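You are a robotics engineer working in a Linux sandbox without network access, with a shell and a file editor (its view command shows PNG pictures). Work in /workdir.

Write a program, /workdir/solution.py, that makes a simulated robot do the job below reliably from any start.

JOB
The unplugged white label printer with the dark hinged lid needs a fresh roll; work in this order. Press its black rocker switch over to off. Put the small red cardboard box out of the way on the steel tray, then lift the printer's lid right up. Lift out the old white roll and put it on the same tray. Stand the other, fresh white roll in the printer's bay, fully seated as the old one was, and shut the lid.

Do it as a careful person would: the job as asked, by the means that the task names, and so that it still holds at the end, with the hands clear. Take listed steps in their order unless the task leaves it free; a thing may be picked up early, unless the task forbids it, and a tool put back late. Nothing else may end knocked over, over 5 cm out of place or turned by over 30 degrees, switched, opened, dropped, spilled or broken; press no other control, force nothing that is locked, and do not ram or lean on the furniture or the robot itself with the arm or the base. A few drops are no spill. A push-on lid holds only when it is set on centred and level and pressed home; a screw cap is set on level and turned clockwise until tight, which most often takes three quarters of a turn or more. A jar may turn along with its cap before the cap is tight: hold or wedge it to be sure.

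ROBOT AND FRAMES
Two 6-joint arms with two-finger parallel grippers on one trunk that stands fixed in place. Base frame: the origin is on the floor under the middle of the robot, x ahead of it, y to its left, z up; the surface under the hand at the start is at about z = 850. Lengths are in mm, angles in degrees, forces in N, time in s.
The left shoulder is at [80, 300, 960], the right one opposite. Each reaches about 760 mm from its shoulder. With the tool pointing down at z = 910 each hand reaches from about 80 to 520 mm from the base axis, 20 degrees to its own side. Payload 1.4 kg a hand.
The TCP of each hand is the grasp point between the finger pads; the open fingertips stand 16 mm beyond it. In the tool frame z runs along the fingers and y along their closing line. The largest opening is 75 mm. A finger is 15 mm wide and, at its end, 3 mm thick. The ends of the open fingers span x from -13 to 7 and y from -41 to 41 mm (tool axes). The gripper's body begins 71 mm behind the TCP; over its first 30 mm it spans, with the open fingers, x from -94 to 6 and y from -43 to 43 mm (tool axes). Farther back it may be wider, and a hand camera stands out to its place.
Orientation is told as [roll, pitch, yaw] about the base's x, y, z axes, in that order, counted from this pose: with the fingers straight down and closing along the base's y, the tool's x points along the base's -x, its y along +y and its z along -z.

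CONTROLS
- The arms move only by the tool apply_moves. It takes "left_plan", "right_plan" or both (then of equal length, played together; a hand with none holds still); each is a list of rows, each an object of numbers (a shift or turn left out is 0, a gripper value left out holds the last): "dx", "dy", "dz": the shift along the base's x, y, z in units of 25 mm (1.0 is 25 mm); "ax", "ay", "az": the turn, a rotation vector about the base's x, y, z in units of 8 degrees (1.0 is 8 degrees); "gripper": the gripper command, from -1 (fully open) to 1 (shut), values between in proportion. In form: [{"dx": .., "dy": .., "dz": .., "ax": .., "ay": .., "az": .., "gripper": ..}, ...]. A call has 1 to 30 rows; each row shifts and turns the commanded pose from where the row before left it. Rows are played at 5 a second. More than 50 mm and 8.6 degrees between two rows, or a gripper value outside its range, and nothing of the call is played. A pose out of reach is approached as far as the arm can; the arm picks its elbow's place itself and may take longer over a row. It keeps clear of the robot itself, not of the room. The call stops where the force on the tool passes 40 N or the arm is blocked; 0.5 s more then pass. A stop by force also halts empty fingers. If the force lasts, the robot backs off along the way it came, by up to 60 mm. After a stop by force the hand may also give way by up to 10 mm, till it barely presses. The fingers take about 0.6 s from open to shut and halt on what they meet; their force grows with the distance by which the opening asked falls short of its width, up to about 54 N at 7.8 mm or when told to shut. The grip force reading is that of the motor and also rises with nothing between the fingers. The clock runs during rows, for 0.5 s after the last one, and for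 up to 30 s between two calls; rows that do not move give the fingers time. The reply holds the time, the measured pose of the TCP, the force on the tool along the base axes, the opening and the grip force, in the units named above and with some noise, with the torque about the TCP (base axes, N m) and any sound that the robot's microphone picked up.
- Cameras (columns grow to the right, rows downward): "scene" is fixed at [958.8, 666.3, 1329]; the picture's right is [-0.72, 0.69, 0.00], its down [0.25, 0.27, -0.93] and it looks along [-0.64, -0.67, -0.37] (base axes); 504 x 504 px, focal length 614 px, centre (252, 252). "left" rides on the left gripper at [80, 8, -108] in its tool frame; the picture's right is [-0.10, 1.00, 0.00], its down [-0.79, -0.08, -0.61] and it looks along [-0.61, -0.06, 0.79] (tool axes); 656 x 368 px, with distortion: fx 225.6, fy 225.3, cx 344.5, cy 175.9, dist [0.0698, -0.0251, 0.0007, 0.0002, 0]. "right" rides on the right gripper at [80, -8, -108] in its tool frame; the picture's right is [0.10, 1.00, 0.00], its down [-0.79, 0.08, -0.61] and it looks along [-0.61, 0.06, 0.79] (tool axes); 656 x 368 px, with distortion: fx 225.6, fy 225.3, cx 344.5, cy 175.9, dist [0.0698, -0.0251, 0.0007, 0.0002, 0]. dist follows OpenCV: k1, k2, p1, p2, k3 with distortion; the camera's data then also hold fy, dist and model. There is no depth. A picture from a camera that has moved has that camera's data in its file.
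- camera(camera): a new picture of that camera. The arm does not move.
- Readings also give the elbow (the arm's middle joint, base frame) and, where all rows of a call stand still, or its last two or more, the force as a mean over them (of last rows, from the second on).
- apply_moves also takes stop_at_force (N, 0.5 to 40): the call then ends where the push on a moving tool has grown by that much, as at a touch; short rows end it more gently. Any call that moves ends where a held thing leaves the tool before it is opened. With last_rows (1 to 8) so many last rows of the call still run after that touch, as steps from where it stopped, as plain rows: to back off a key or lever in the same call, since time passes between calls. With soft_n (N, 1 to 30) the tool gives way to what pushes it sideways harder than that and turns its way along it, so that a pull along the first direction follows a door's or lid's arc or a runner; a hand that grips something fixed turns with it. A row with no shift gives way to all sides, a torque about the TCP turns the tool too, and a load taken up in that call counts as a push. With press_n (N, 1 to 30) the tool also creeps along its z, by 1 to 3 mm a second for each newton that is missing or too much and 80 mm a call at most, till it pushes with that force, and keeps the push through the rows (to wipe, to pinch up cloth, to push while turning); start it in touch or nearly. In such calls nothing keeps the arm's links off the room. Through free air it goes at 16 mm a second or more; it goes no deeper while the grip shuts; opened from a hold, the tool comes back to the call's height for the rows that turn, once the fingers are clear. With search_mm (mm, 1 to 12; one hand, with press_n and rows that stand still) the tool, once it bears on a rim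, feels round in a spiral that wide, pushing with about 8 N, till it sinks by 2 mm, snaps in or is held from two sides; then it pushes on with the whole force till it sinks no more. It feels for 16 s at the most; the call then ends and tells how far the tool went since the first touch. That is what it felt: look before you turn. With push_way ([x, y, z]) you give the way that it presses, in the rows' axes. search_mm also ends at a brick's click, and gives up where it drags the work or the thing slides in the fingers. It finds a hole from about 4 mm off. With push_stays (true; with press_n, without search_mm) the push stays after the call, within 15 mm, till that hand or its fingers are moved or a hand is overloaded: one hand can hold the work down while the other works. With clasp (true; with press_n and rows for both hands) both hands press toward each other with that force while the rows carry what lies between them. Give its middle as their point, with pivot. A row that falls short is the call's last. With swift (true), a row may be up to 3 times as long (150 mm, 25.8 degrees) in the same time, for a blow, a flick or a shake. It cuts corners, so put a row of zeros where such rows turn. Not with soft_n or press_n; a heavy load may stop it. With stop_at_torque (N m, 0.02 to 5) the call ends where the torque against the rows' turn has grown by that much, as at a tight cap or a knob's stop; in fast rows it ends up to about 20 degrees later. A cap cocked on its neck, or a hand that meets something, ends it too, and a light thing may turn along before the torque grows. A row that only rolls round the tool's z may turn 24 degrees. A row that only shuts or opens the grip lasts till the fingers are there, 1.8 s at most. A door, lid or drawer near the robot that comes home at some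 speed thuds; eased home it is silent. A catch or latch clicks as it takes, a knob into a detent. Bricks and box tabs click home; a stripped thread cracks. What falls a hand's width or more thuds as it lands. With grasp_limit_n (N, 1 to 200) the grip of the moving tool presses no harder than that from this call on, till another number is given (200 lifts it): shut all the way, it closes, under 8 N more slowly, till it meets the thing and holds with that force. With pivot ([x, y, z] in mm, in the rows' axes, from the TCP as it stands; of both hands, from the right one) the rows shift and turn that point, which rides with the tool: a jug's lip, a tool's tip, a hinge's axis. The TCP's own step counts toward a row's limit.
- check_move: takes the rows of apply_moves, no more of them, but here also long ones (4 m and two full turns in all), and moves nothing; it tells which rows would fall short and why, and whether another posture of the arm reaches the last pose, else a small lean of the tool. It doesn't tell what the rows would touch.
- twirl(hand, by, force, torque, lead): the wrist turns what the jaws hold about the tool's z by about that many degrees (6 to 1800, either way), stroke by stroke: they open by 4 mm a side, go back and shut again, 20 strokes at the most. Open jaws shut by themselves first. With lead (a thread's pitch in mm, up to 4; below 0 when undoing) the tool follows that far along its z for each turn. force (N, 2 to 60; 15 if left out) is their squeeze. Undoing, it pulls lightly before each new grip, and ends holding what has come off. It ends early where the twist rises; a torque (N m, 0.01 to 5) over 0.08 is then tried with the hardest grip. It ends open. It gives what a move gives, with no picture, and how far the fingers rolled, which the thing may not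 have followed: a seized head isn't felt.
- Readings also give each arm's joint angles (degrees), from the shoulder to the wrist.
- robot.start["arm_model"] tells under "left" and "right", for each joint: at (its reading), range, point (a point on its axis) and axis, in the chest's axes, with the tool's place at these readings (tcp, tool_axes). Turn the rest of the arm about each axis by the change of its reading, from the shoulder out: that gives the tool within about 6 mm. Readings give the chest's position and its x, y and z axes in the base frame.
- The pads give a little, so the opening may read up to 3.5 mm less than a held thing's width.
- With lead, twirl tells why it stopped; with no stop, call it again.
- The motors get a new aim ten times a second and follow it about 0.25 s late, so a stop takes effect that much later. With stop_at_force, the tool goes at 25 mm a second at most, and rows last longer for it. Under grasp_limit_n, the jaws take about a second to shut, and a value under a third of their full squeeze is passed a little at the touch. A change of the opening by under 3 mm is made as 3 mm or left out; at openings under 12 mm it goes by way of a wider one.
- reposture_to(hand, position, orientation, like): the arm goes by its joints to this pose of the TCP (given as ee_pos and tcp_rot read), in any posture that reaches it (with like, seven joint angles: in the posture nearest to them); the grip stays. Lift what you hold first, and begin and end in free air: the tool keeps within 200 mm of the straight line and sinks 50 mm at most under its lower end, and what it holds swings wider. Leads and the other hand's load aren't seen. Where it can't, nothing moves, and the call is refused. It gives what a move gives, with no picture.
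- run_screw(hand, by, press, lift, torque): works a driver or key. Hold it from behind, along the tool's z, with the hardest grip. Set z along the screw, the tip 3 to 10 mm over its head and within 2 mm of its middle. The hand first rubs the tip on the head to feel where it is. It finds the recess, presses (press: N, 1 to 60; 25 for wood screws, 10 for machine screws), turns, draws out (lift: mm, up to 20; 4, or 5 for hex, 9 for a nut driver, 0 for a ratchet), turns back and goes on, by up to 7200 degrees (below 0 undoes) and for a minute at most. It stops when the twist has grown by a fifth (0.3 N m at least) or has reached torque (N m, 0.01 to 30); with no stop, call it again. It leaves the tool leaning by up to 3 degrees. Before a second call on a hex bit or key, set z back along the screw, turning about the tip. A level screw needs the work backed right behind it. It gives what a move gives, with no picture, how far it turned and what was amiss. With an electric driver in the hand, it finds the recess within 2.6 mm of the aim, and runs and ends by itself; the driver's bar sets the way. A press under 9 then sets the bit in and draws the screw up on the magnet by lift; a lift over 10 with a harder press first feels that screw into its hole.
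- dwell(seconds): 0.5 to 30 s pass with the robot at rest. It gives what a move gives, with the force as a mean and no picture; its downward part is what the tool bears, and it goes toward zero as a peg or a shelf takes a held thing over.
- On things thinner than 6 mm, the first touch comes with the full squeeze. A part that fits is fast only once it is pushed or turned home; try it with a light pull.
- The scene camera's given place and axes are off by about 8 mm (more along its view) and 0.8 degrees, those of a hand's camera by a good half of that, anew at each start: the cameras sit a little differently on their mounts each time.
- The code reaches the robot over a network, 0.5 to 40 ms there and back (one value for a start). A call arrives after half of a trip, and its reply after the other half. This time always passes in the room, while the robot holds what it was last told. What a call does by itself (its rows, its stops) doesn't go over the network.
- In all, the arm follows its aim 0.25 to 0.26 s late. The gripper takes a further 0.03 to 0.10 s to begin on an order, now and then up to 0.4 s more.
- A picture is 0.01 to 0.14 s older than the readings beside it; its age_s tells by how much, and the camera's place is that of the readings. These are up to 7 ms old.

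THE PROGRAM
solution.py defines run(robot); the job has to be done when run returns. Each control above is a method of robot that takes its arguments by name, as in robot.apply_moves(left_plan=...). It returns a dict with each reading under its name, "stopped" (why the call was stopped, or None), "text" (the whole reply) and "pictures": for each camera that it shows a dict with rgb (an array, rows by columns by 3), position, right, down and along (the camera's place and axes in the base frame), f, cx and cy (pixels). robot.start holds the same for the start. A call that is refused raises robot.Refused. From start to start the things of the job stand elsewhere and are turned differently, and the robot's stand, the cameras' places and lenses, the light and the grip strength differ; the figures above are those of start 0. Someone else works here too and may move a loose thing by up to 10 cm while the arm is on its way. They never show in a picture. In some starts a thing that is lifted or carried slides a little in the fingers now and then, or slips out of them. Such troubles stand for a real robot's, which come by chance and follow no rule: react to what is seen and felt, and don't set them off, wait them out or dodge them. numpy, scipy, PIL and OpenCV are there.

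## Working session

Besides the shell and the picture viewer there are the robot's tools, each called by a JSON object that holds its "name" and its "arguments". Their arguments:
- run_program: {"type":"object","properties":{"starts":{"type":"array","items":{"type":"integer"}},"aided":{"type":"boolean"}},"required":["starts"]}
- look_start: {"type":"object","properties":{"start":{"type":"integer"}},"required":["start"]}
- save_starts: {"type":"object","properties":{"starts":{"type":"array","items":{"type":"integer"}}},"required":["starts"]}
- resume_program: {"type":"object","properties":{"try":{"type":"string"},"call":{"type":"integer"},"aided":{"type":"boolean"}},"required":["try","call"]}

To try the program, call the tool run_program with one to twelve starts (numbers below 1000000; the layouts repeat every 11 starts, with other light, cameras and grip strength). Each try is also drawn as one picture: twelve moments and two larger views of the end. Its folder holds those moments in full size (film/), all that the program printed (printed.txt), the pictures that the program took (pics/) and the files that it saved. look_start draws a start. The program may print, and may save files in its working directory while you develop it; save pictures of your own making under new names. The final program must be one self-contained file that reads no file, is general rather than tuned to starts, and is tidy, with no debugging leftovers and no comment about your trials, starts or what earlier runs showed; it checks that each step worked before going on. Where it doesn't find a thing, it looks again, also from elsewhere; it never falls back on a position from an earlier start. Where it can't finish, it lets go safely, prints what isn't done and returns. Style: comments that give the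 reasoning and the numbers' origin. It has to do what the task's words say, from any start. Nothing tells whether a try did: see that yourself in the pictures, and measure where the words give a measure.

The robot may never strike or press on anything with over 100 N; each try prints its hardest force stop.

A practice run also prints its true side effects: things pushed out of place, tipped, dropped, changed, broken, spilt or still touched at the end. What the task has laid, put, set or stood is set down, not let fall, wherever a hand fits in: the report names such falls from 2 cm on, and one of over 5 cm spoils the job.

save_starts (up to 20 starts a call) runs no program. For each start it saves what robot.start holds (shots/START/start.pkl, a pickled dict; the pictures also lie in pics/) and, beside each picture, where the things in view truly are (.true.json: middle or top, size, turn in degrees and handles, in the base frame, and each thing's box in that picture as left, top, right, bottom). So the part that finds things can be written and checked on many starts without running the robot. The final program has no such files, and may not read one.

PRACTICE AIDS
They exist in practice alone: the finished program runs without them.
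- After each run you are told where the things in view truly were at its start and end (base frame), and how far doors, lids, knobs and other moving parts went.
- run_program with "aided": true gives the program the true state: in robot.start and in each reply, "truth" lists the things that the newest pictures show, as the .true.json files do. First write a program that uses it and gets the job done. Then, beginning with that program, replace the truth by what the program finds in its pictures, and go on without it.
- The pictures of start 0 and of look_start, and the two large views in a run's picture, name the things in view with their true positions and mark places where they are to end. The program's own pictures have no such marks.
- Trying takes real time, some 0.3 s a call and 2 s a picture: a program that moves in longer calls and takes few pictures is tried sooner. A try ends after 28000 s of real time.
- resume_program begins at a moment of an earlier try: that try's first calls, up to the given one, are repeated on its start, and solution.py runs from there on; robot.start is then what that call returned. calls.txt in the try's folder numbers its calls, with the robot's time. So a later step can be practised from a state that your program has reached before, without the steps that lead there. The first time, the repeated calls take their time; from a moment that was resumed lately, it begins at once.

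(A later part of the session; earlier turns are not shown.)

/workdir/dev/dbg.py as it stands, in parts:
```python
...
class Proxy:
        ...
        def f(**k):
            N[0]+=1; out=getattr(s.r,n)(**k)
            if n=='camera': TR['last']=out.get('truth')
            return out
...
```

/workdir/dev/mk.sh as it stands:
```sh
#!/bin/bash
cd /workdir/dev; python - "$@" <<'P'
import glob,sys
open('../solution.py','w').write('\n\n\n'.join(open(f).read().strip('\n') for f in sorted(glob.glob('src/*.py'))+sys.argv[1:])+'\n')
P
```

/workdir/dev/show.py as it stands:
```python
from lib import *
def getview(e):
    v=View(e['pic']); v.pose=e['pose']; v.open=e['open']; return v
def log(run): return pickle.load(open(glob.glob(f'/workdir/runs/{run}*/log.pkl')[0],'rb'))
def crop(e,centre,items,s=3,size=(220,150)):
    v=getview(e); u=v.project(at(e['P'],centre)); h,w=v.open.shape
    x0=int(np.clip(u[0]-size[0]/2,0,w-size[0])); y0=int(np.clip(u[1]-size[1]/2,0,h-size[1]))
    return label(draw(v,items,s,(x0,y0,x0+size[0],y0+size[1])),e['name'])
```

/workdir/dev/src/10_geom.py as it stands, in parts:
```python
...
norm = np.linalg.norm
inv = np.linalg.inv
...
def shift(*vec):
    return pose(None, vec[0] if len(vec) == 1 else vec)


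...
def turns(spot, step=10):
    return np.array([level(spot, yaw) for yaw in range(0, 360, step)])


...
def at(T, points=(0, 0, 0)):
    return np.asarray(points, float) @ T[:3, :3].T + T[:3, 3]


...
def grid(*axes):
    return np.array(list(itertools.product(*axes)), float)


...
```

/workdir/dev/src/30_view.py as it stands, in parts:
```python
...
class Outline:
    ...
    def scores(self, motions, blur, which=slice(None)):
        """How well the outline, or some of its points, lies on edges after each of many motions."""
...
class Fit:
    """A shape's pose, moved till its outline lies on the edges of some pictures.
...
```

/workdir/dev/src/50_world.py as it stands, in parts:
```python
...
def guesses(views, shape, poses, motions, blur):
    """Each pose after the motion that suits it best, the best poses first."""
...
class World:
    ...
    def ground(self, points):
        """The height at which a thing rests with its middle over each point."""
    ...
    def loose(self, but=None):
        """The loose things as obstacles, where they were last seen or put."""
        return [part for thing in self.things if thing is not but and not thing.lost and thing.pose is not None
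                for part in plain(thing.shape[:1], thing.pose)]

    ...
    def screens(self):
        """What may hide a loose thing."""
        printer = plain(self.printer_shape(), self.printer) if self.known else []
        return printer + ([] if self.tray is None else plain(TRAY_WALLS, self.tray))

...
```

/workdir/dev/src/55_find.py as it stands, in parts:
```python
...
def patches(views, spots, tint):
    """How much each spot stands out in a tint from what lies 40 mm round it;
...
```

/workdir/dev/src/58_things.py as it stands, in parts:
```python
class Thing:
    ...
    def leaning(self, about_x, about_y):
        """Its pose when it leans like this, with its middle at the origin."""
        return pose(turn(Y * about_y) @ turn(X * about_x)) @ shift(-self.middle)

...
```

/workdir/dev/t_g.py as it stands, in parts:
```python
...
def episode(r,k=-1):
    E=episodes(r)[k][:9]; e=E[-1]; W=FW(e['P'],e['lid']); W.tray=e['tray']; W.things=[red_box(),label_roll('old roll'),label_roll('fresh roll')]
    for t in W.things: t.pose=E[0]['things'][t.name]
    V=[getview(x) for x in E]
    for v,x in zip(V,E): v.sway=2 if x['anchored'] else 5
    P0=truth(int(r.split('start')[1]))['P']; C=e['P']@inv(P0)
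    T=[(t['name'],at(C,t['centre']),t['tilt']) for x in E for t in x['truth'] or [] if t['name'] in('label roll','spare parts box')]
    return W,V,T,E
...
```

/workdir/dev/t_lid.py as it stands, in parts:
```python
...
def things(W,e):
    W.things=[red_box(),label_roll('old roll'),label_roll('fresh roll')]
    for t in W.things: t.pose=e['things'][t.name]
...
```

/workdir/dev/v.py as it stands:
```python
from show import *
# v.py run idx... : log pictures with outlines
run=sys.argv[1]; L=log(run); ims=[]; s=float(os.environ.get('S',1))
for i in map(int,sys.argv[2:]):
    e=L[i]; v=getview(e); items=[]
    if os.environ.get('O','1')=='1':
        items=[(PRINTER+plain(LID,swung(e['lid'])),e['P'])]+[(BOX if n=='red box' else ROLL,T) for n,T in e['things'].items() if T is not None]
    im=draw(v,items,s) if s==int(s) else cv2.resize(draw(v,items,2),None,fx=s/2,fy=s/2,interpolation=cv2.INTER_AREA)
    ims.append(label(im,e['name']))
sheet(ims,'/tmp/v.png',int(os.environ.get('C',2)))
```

```bash
cd /workdir/dev; for d in ../runs/020*; do echo "-- $d thud:" $(grep -c thud $d/trace.txt); grep -E "DROP|TOPPLE|fallen|plan rescue|approach False|pick False" $d/trace.txt | sed 's/array//g' | cut -c1-125; done; S=1 O=0 C=3 python v.py 020_start10 -9 -8 -7 -6 -5 -4 -3 -2 -1
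```

```text
-- ../runs/020_start1 thud: 0
[27] DROP red box [ 409.6  -29.  1019.8]
[33]   fallen red box 3 (([439.7, -22. , 985.5]), ([-0. , -0.1, 10. ])) [([439.0, -25.0, 984.0], 0), ([582.0, -305.0, 873.0],
[103] DROP old roll [425.7 -42.6 989.8]
[109]   fallen old roll 3 None [([458.0, 191.0, 861.0], 0), ([463.0, -39.0, 941.0], 26), ([582.0, -305.0, 873.0], 0)] 11s
[115]   fallen old roll 5 (([469. , -39.1, 942.9]), ([ 4.3, -0.1,  9. ])) [([458.0, 191.0, 861.0], 0), ([463.0, -39.0, 941.0]
[115] plan rescue old roll ('left', '[468.6 -39.1 961.6] h-1 t52 r-0', ([-0., -1., -0.]), [15.0]) 15s
[157]   fallen old roll 3 (([485.6, 298.5, 877.3]), ([-0., -0., 10.])) [([458.0, 191.0, 861.0], 0), ([479.0, 298.0, 875.0], 0
[172] DROP fresh roll [ 568.9 -249.2  959.5]
[178]   fallen fresh roll 3 (([ 574.6, -269.1,  873.2]), ([ 0.,  0., 10.])) [([458.0, 191.0, 861.0], 0), ([479.0, 298.0, 875.
-- ../runs/020_start10 thud: 0
[45] DROP red box [ 533.3   92.8 1011.1]
[51]   fallen red box 3 None [([505.0, 79.0, 880.0], 90), ([637.0, -174.0, 873.0], 0)] 15s
[57]   fallen red box 5 None [([505.0, 79.0, 880.0], 90), ([637.0, -174.0, 873.0], 0)] 16s
[69]   fallen red box 9 None [([505.0, 79.0, 880.0], 90), ([637.0, -174.0, 873.0], 0)] 34s
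-- ../runs/020_start4 thud: 1
[49] DROP red box [ 490.4  -28.2 1030.7]
[55]   fallen red box 3 (([507.4, -49. , 985. ]), ([ 0., -0., 10.])) [([509.0, -52.0, 984.0], 0), ([577.0, -334.0, 873.0], 0)
[111] DROP old roll [ 483.   -67.6 1027.8]
[117]   fallen old roll 3 None [([488.0, 112.0, 861.0], 0), ([530.0, -95.0, 944.0], 61), ([577.0, -334.0, 873.0], 0)] 15s
[123]   fallen old roll 5 None [([488.0, 112.0, 861.0], 0), ([530.0, -95.0, 944.0], 61), ([577.0, -334.0, 873.0], 0)] 25s
[135]   fallen old roll 9 (([529.1, -92.2, 944.9]), ([ 6.1, -6.3,  4.8])) [([488.0, 112.0, 861.0], 0), ([530.0, -95.0, 944.0]
[135] plan rescue old roll ('left', '[528.7 -99.3 957.7] h-17 t63 r29', ([ 0.5, -0.9, -0. ]), [150.0]) 4s
[148] == pick False
[153]   fallen old roll 3 (([522.2, -74.8, 933.4]), ([ 0. , -0.1, 10. ])) [([488.0, 112.0, 861.0], 0), ([523.0, -78.0, 932.0]
[200] DROP fresh roll [ 564.9 -269.7  963.5]
[206]   fallen fresh roll 3 (([ 565.7, -296.6,  873.5]), ([ 0., -0., 10.])) [([488.0, 112.0, 861.0], 0), ([485.0, 226.0, 875.
-- ../runs/020_start5 thud: 1
[25] DROP red box [ 484.2  -71.3 1016.2]
[31]   fallen red box 3 (([507.7, -62.8, 985.2]), ([-0. , -0.1, 10. ])) [([510.0, -70.0, 984.0], 0), ([567.0, -328.0, 873.0],
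[97] DROP old roll [496.3 -87.2 996.1]
[103]   fallen old roll 3 (([516.3, -81.6, 933.1]), ([ 0.,  0., 10.])) [([446.0, 140.0, 861.0], 0), ([518.0, -84.0, 932.0], 0
[138] == approach False
[138] == pick False
[153] DROP fresh roll [ 497.8 -336.9  942.6]
[159]   fallen fresh roll 3 (([ 508.7, -307.1,  872.9]), ([ 0.,  0., 10.])) [([446.0, 140.0, 861.0], 0), ([557.0, 153.0, 875.
-- ../runs/020_start8 thud: 0
[24] DROP red box [ 444.6   60.6 1030.8]
[30]   fallen red box 3 (([457.5,  37. , 985.5]), ([-0. , -0.1, 10. ])) [([453.0, 36.0, 984.0], 0), ([555.0, -195.0, 873.0], 
[127] == approach False
[127] == pick False
[139] DROP old roll [428.5  12.5 988.4]
[145]   fallen old roll 3 (([466.4,  15.7, 942.5]), ([4.2, 0. , 9.1])) [([468.0, 222.0, 861.0], 0), ([464.0, 14.0, 941.0], 25
[145] plan rescue old roll ('left', '[467.8  15.7 962.9] h0 t28 r0', ([-0., -1., -0.]), [0.0]) 4s
[199] DROP fresh roll [ 551.9 -174.2  940.1]
[205]   fallen fresh roll 3 (([ 553.1, -187.5,  873.1]), ([-0., -0., 10.])) [([468.0, 222.0, 861.0], 0), ([477.0, 345.0, 875.
-- ../runs/020_start9 thud: 0
[58] DROP red box [ 532.9    8.8 1012.6]
[64]   fallen red box 3 (([538.5,  -0.7, 985.5]), ([-0., -0., 10.])) [([539.0, 0.0, 984.0], 0), ([615.0, -343.0, 873.0], 0)] 
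[132] DROP old roll [474.9 -36.7 985.8]
[138]   fallen old roll 3 (([516.2, -38. , 933.2]), ([-0.,  0., 10.])) [([489.0, 304.0, 861.0], 0), ([516.0, -36.0, 932.0], 0
[194] DROP fresh roll [ 599.  -283.7  959.8]
[200]   fallen fresh roll 3 (([ 610. , -303.3,  873.4]), ([ 0. , -0.1, 10. ])) [([489.0, 304.0, 861.0], 0), ([479.0, 159.0, 8
```

View /tmp/v.png

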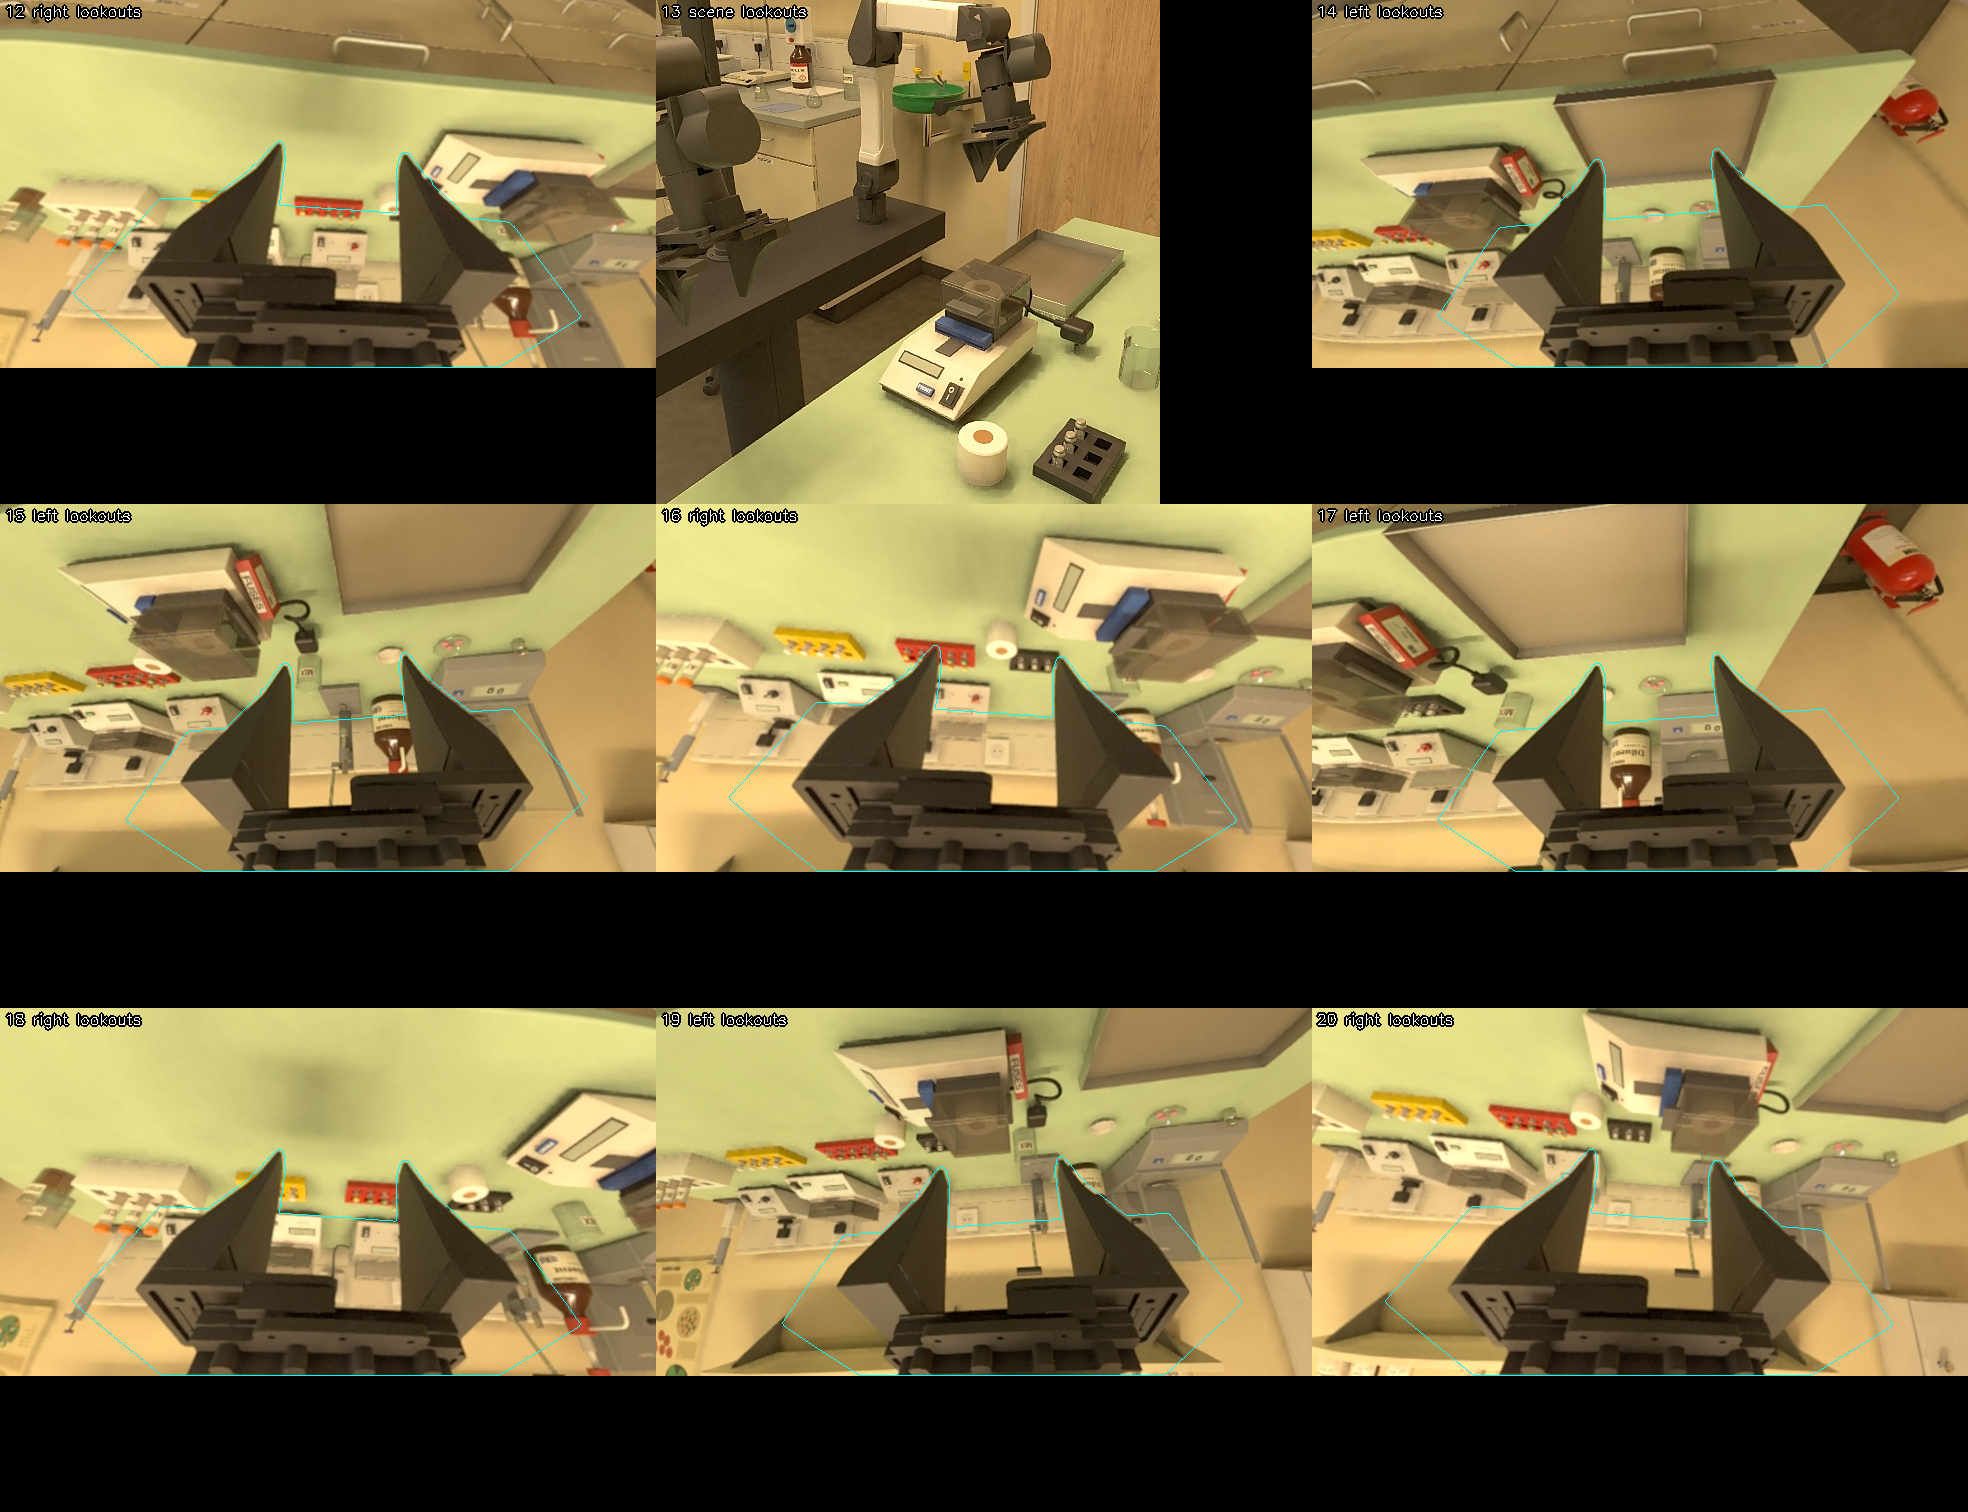

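```bash
cd /workdir/dev; cat t_g.py; cat > t_h.py <<'E'
from t_g import *
E
sed -n 1,40p t_resc.py
```

```text
from c2 import *
import lib,sys
def episodes(r):
    L=log(r); eps=[]; start=next(i for i,e in enumerate(L) if 'lookouts' not in e['name'])
    for i,e in list(enumerate(L))[start:]:
        if 'lookouts' in e['name']:
            if 'lookouts' not in L[i-1]['name']: eps.append([])
            eps[-1].append(e)
    return eps
def episode(r,k=-1):
    E=episodes(r)[k][:9]; e=E[-1]; W=FW(e['P'],e['lid']); W.tray=e['tray']; W.things=[red_box(),label_roll('old roll'),label_roll('fresh roll')]
    for t in W.things: t.pose=E[0]['things'][t.name]
    V=[getview(x) for x in E]
    for v,x in zip(V,E): v.sway=2 if x['anchored'] else 5
    P0=truth(int(r.split('start')[1]))['P']; C=e['P']@inv(P0)
    T=[(t['name'],at(C,t['centre']),t['tilt']) for x in E for t in x['truth'] or [] if t['name'] in('label roll','spare parts box')]
    return W,V,T,E
_max=max; SEEN=[]
def spy(*a,**k):
    if len(a)==2 and isinstance(a[1],tuple) and sys._getframe(1).f_code.co_name=='see_fallen': SEEN.append((*a[1],sys._getframe(1).f_locals['asked']))
    return _max(*a,**k)
lib.max=spy
if __name__=='__main__':
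  for a in sys.argv[1:]:
    r,i,*k=a.split(':'); W,V,T,E=episode(r,int(k[0]) if k else -1); th=W.things[int(i)]; th.lost=True
    c=min((t for t in T if ('box' in t[0])==(i=='0')),key=lambda t:norm(t[1]-at(th.pose)),default=(0,at(th.pose),0))
    for n in (3,5,9):
        if n>len(V): break
        SEEN.clear(); t0=time.time(); T=see_fallen(W,V[:n],th); out=[]
        for ev,Q,asked in sorted(SEEN,key=lambda s:-s[0]):
            d=norm(at(Q,th.middle)-c[1]); t=np.degrees(np.arccos(Q[2,2]))
            if all(abs(d-o[0])>6 or abs(t-o[1])>10 for o in out): out.append((d,t,ev,asked))
        print(r,th.name,'tilt',c[2],n,' | '.join(f'd{d:.0f} t{t:.0f} ev{ev:.0f}{"*" if not k else ""}' for d,t,ev,k in out[:3]),f'{time.time()-t0:.0f}s',flush=True)
        if T is not None: break
from c2 import *
import sys
class A(Arm):
    def __init__(s,name): s.name=name; s.side=1 if name=='left' else -1; s.error=np.zeros(12); s.load=None
def desc(T):
    z=T[:3,2]; h=np.degrees(np.arctan2(z[1],z[0])); t=np.degrees(np.arccos(-z[2])); r=rotvec(aimed(h,t).T@T[:3,:3])[2]; return f'h{h:.0f} t{t:.0f} r{r:.0f}'
class J(Job):
    def __init__(s,P,lid,tray,fresh):
        s.world=W=FW(P,lid); W.arms=s.arms=[A('left'),A('right')]; W.tray=tray; W.things=s.box,s.old,s.fresh=[red_box(),label_roll('old roll'),label_roll('fresh roll')]
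        s.fresh.pose=fresh; s.views=[]
    def find(s,th): pass
    def pick(s,arm,th,g):
        th.width=th.across(g[:3,1]); s.g=g; s.out.append(f'{arm.name} {desc(th.pose@g)} ax{np.abs(g[:3,1]).argmax()} {handling(s.world,arm,th,(th.pose@g)[None])[0]:.2f}'); return True
    def put(s,arm,th,targets):
        c=targets(); m=handling(s.world,arm,th,c@s.g); T=c[m.argmax()]; lean=np.degrees(np.arccos(min(1,T[2,2])))
        s.out.append(f'-> {at(T,th.middle).round()} lean {lean:.0f} {desc(T@s.g)} {m.max():.2f} |')
        if th.shape is ROLL:
            c=at(T,th.middle); k=round(lean/90)*90; z=T[:3,2]
            T=level((*c[:2],s.world.ground(c[None])[0]),np.degrees(np.arctan2(z[1],z[0])))@th.resting(0,k)
        th.found(T); return True
    def go(s,th):
        s.out=[]; t0=time.time()
        try: s.to_bay(th) if th is s.fresh else s.to_tray(th)
        except Trouble as t: s.out.append('FAIL')
        return ' '.join(s.out)+f' {time.time()-t0:.0f}s'
import lib
def fs(world,views,near):
    spots=grid((at(world.printer)[0]-70,),range(-480,481,60),(850,)); spots=spots[~inside(world.printer,spots,(200,160))&~inside(world.tray,spots,TRAY_HALF+55)]
    return spots[np.argsort(norm(spots-near,axis=1))[:5]]
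lib.free_spots=fs
if __name__=='__main__':
  if sys.argv[1]=='real':
    for f in sorted(glob.glob('/tmp/fallen_*.pkl')):
        P,lid,tray,name,T,fr=pickle.load(open(f,'rb')); j=J(P,lid,tray,fr); th=j.box if name=='red box' else j.old; th.pose=T; print(f[12:-4],name,j.go(th),flush=True)
        if th is j.old: j=J(P,lid,tray,T); print('     as fresh',j.go(j.fresh),flush=True)
    tr=truth(7); j=J(tr['P'],0,level((*tr['steel tray']['centre'][:2],850),tr['steel tray']['yaw']),None); j.box.pose=level((413,131,850),-106); print('s7',j.go(j.box))
  else:
    rng=np.random.default_rng(int(sys.argv[1]))
    for i in range(11):
        tr=truth(i); j=J(tr['P'],100,level((*tr['steel tray']['centre'][:2],850),tr['steel tray']['yaw']),None)
```

```bash
cd /workdir/dev; cat > t_h.py <<'E'
from t_g import *
for a in sys.argv[1:]:
    r,i=a.split(':'); W,V,T,E=episode(r); th=W.things[int(i)]; th.lost=True
    c=min((t for t in T if ('box' in t[0])==(i=='0')),key=lambda t:norm(t[1]-at(th.pose)))[1]; print(r,c,at(inv(W.printer),c))
    for n in (3,5,9):
        views=V[:n]; last=at(th.pose)
        for view in views: view.others = W.screens() + W.loose()
        spots = grid(range(320, 780, 9), range(-600, 601, 9), th.middle[2] + np.array([4, 24, 44])); scores = -spots[:, 2] / 400
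        spots[:, 2] += W.ground(spots); pa=patches(views, spots, th.shape[0].tint); scores += pa - norm(spots - last, axis=1) / 1000
        print(' n',n,'true patch',patches(views,c[None],'red'),end=' ')
        for _ in range(4):
            k=scores.argmax(); print(spots[k].round(),round(scores[k],2),end=' '); scores[norm(spots - spots[k], axis=1) < 30] = -np.inf
        span = np.arange(-15, 16, 5); motions = np.array([shift(d) for d in grid(span, span, span)])
        poses = [T @ th.leaning(*lean) for lean in th.tumbles for T in turns(c, 20)]
        print()
        for T in guesses(views, th.shape, poses, motions, 2)[:4]:
            T = Fit(views, th.shape, T, [12, 12, 12, 15, 15, 10], at(T, th.middle), reaches=(7, 5, 4, 3, 2, 2)).pose
            fits = [Fit([view], th.shape, T, [1, 1, 1, 1.5, 1.5, 1.5], reaches=(3, 2)) for view in views]
            print('    ',at(T,th.middle)-c,T[:3,2],T[:3,0],[(round(f.count),round(f.missed)) for f in fits])
E
python t_h.py 020_start10:0 017_start9:0
```

```text
020_start10 [507.4  80.6 880. ] [-15. 119.  30.]
 n 3 true patch [0.1] [617. 147. 863.] 0.04 [491.  75. 863.] 0.04 [626. 111. 863.] -0.0 [545.  75. 883.] -0.01 
     [-7.2  6.3 -0.2] [-0.4 -0.7  0.6] [-0.5 -0.4 -0.8] [(1, 6), (0, 0), (20, 4)]
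     [-2.2  0.9  2.1] [-0.3  0.7  0.6] [-0.9 -0.1 -0.4] [(0, 0), (0, 0), (14, 7)]
     [  5.7 -16.7   1.1] [ 0.2  0.7 -0.7] [-0.9 -0.1 -0.4] [(0, 0), (0, 0), (11, 3)]
     [ 12.1  -5.9 -13.3] [ 0.   1.  -0.3] [-0.9 -0.1 -0.4] [(0, 0), (0, 0), (20, 6)]
 n 5 true patch [0.1] [491.  75. 863.] 0.09 [626. 120. 863.] 0.07 [545.  75. 883.] 0.04 [455. -87. 883.] 0.01 
     [ 6.1 -6.2 -6.1] [-0.3  0.7  0.6] [-0.9 -0.1 -0.4] [(0, 0), (0, 0), (13, 6), (16, 5), (0, 0)]
     [-3.2 -9.2  8.2] [ 0.2  0.7 -0.7] [-0.9 -0.1 -0.4] [(0, 0), (0, 0), (10, 4), (17, 2), (0, 0)]
     [ 2.6 -3.3 -0.4] [-0.4  0.1  0.9] [-0.9 -0.1 -0.4] [(0, 0), (0, 0), (11, 8), (18, 6), (0, 0)]
     [11.1 -5.8 -9.4] [-0.6 -0.6  0.5] [-0.4 -0.3 -0.9] [(0, 0), (0, 0), (9, 9), (17, 6), (0, 0)]
 n 9 true patch [0.1] [482.  84. 863.] 0.12 [626. 111. 863.] 0.07 [599. 120. 883.] 0.03 [707. 255. 863.] 0.03 
     [ 0.2  0.6 -0.1] [-0.1  1.  -0. ] [-0.9 -0.1 -0.4] [(0, 0), (0, 0), (19, 10), (24, 12), (0, 0), (21, 9), (0, 0), (21, 11), (14, 0)]
     [ 5.  -1.1 -5.2] [-0.5  0.6  0.6] [-0.8 -0.3 -0.4] [(0, 0), (0, 0), (8, 14), (12, 17), (0, 0), (16, 11), (0, 0), (6, 20), (5, 8)]
     [ -4.9 -10.6  13.9] [-0.4  0.3  0.9] [-0.9 -0.1 -0.4] [(0, 0), (0, 0), (2, 18), (19, 8), (0, 0), (5, 15), (0, 0), (13, 9), (12, 2)]
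     [-3.7 -9.5 10.2] [ 0.2  0.7 -0.7] [-0.9 -0.1 -0.4] [(0, 0), (0, 0), (11, 3), (16, 4), (0, 0), (3, 12), (0, 0), (14, 8), (12, 1)]
017_start9 [512.5  28.3 882. ] [ -6. 118.  32.]
 n 3 true patch [0.1] [500.  21. 863.] 0.02 [482.  39. 883.] -0.02 [617.  93. 863.] -0.03 [527.  30. 903.] -0.04 
     [-13.8  13.2  13.2] [-0.5  0.   0.9] [-0.9  0.1 -0.5] [(0, 9), (0, 0), (18, 12)]
     [-6.  12.7  6.3] [-0.5 -0.6  0.6] [-0.6 -0.2 -0.7] [(1, 8), (0, 0), (21, 4)]
     [-3.4 10.7  4.9] [-0.6 -0.6  0.6] [-0.5 -0.3 -0.8] [(0, 0), (0, 0), (18, 6)]
     [-2.2  2.3  1.6] [-0.3  0.7  0.6] [-0.9  0.1 -0.5] [(0, 0), (0, 0), (15, 5)]
 n 5 true patch [0.1] [500.  21. 863.] 0.07 [698. 318. 863.] 0.03 [482.  39. 883.] 0.01 [527.  30. 903.] 0.01 
     [ -3.6 -10.1   4.9] [ 0.4  0.7 -0.6] [-0.9  0.1 -0.5] [(0, 0), (0, 0), (10, 4), (14, 5), (0, 0)]
     [ 5.  -7.1 -6.5] [-0.5  0.   0.9] [-0.9  0.1 -0.5] [(0, 0), (0, 0), (12, 4), (12, 9), (0, 0)]
     [ 8.1 -8.3 -7.7] [-0.3  0.7  0.6] [-0.9  0.1 -0.5] [(0, 0), (0, 0), (14, 4), (14, 7), (0, 0)]
     [ 10.3 -10.7 -13.5] [-0.7 -0.3  0.6] [-0.6 -0.1 -0.8] [(0, 0), (0, 0), (10, 5), (15, 4), (0, 0)]
 n 9 true patch [0.1] [491.  30. 863.] 0.12 [698. 318. 863.] 0.04 [617.  66. 883.] 0.04 [635.  48. 863.] 0.01 
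     [-5.2 -9.3  8.5] [ 0.4  0.7 -0.6] [-0.9  0.1 -0.4] [(0, 0), (0, 0), (11, 3), (13, 6), (0, 0), (2, 13), (0, 0), (14, 6), (6, 9)]
     [ -8.5 -10.1  16.7] [-0.5 -0.1  0.9] [-0.9  0.1 -0.4] [(0, 0), (0, 0), (12, 2), (17, 5), (0, 0), (8, 5), (0, 0), (17, 5), (14, 2)]
     [ 4.5  3.2 -2. ] [0.3 0.9 0. ] [-0.8  0.3 -0.4] [(0, 0), (0, 0), (15, 11), (14, 18), (0, 0), (8, 16), (0, 0), (10, 18), (7, 10)]
     [ 5.4  1.2 -4.6] [ 0.2  1.  -0.2] [-0.9  0.1 -0.5] [(0, 0), (0, 0), (21, 5), (24, 7), (0, 0), (9, 14), (0, 0), (8, 22), (13, 3)]
```

```bash
cd /workdir/dev; rm -rf src_v3; cp -r src src_v3; ./mk.sh dbg.py; cat > sum.sh <<'E'
#!/bin/bash
for d in /workdir/runs/$1*; do t=$d/trace.txt; echo $(basename $d) "low:" $(grep -E " lower " $t | awk '{print $4}') "| F:" $(grep -cE "(pick|put) False" $t) "| rock" $(grep rocker $t | awk '{printf "%.1f ",$3}') "| lidmin" $(grep "  lid" $t | awk '{print $4}' | sort -n | head -1) "| load" $(grep "  load" $t | awk '{printf "%s ",$3}') "| tray" $(grep "  tray" $t | awk '{printf "%s ",$3}') "| fallen" $(grep -c fallen $t) "slip" $(grep -c "left the tool" $t) "thud" $(grep -c thud $t); done
E
chmod +x sum.sh
```

```text
(no output)
```

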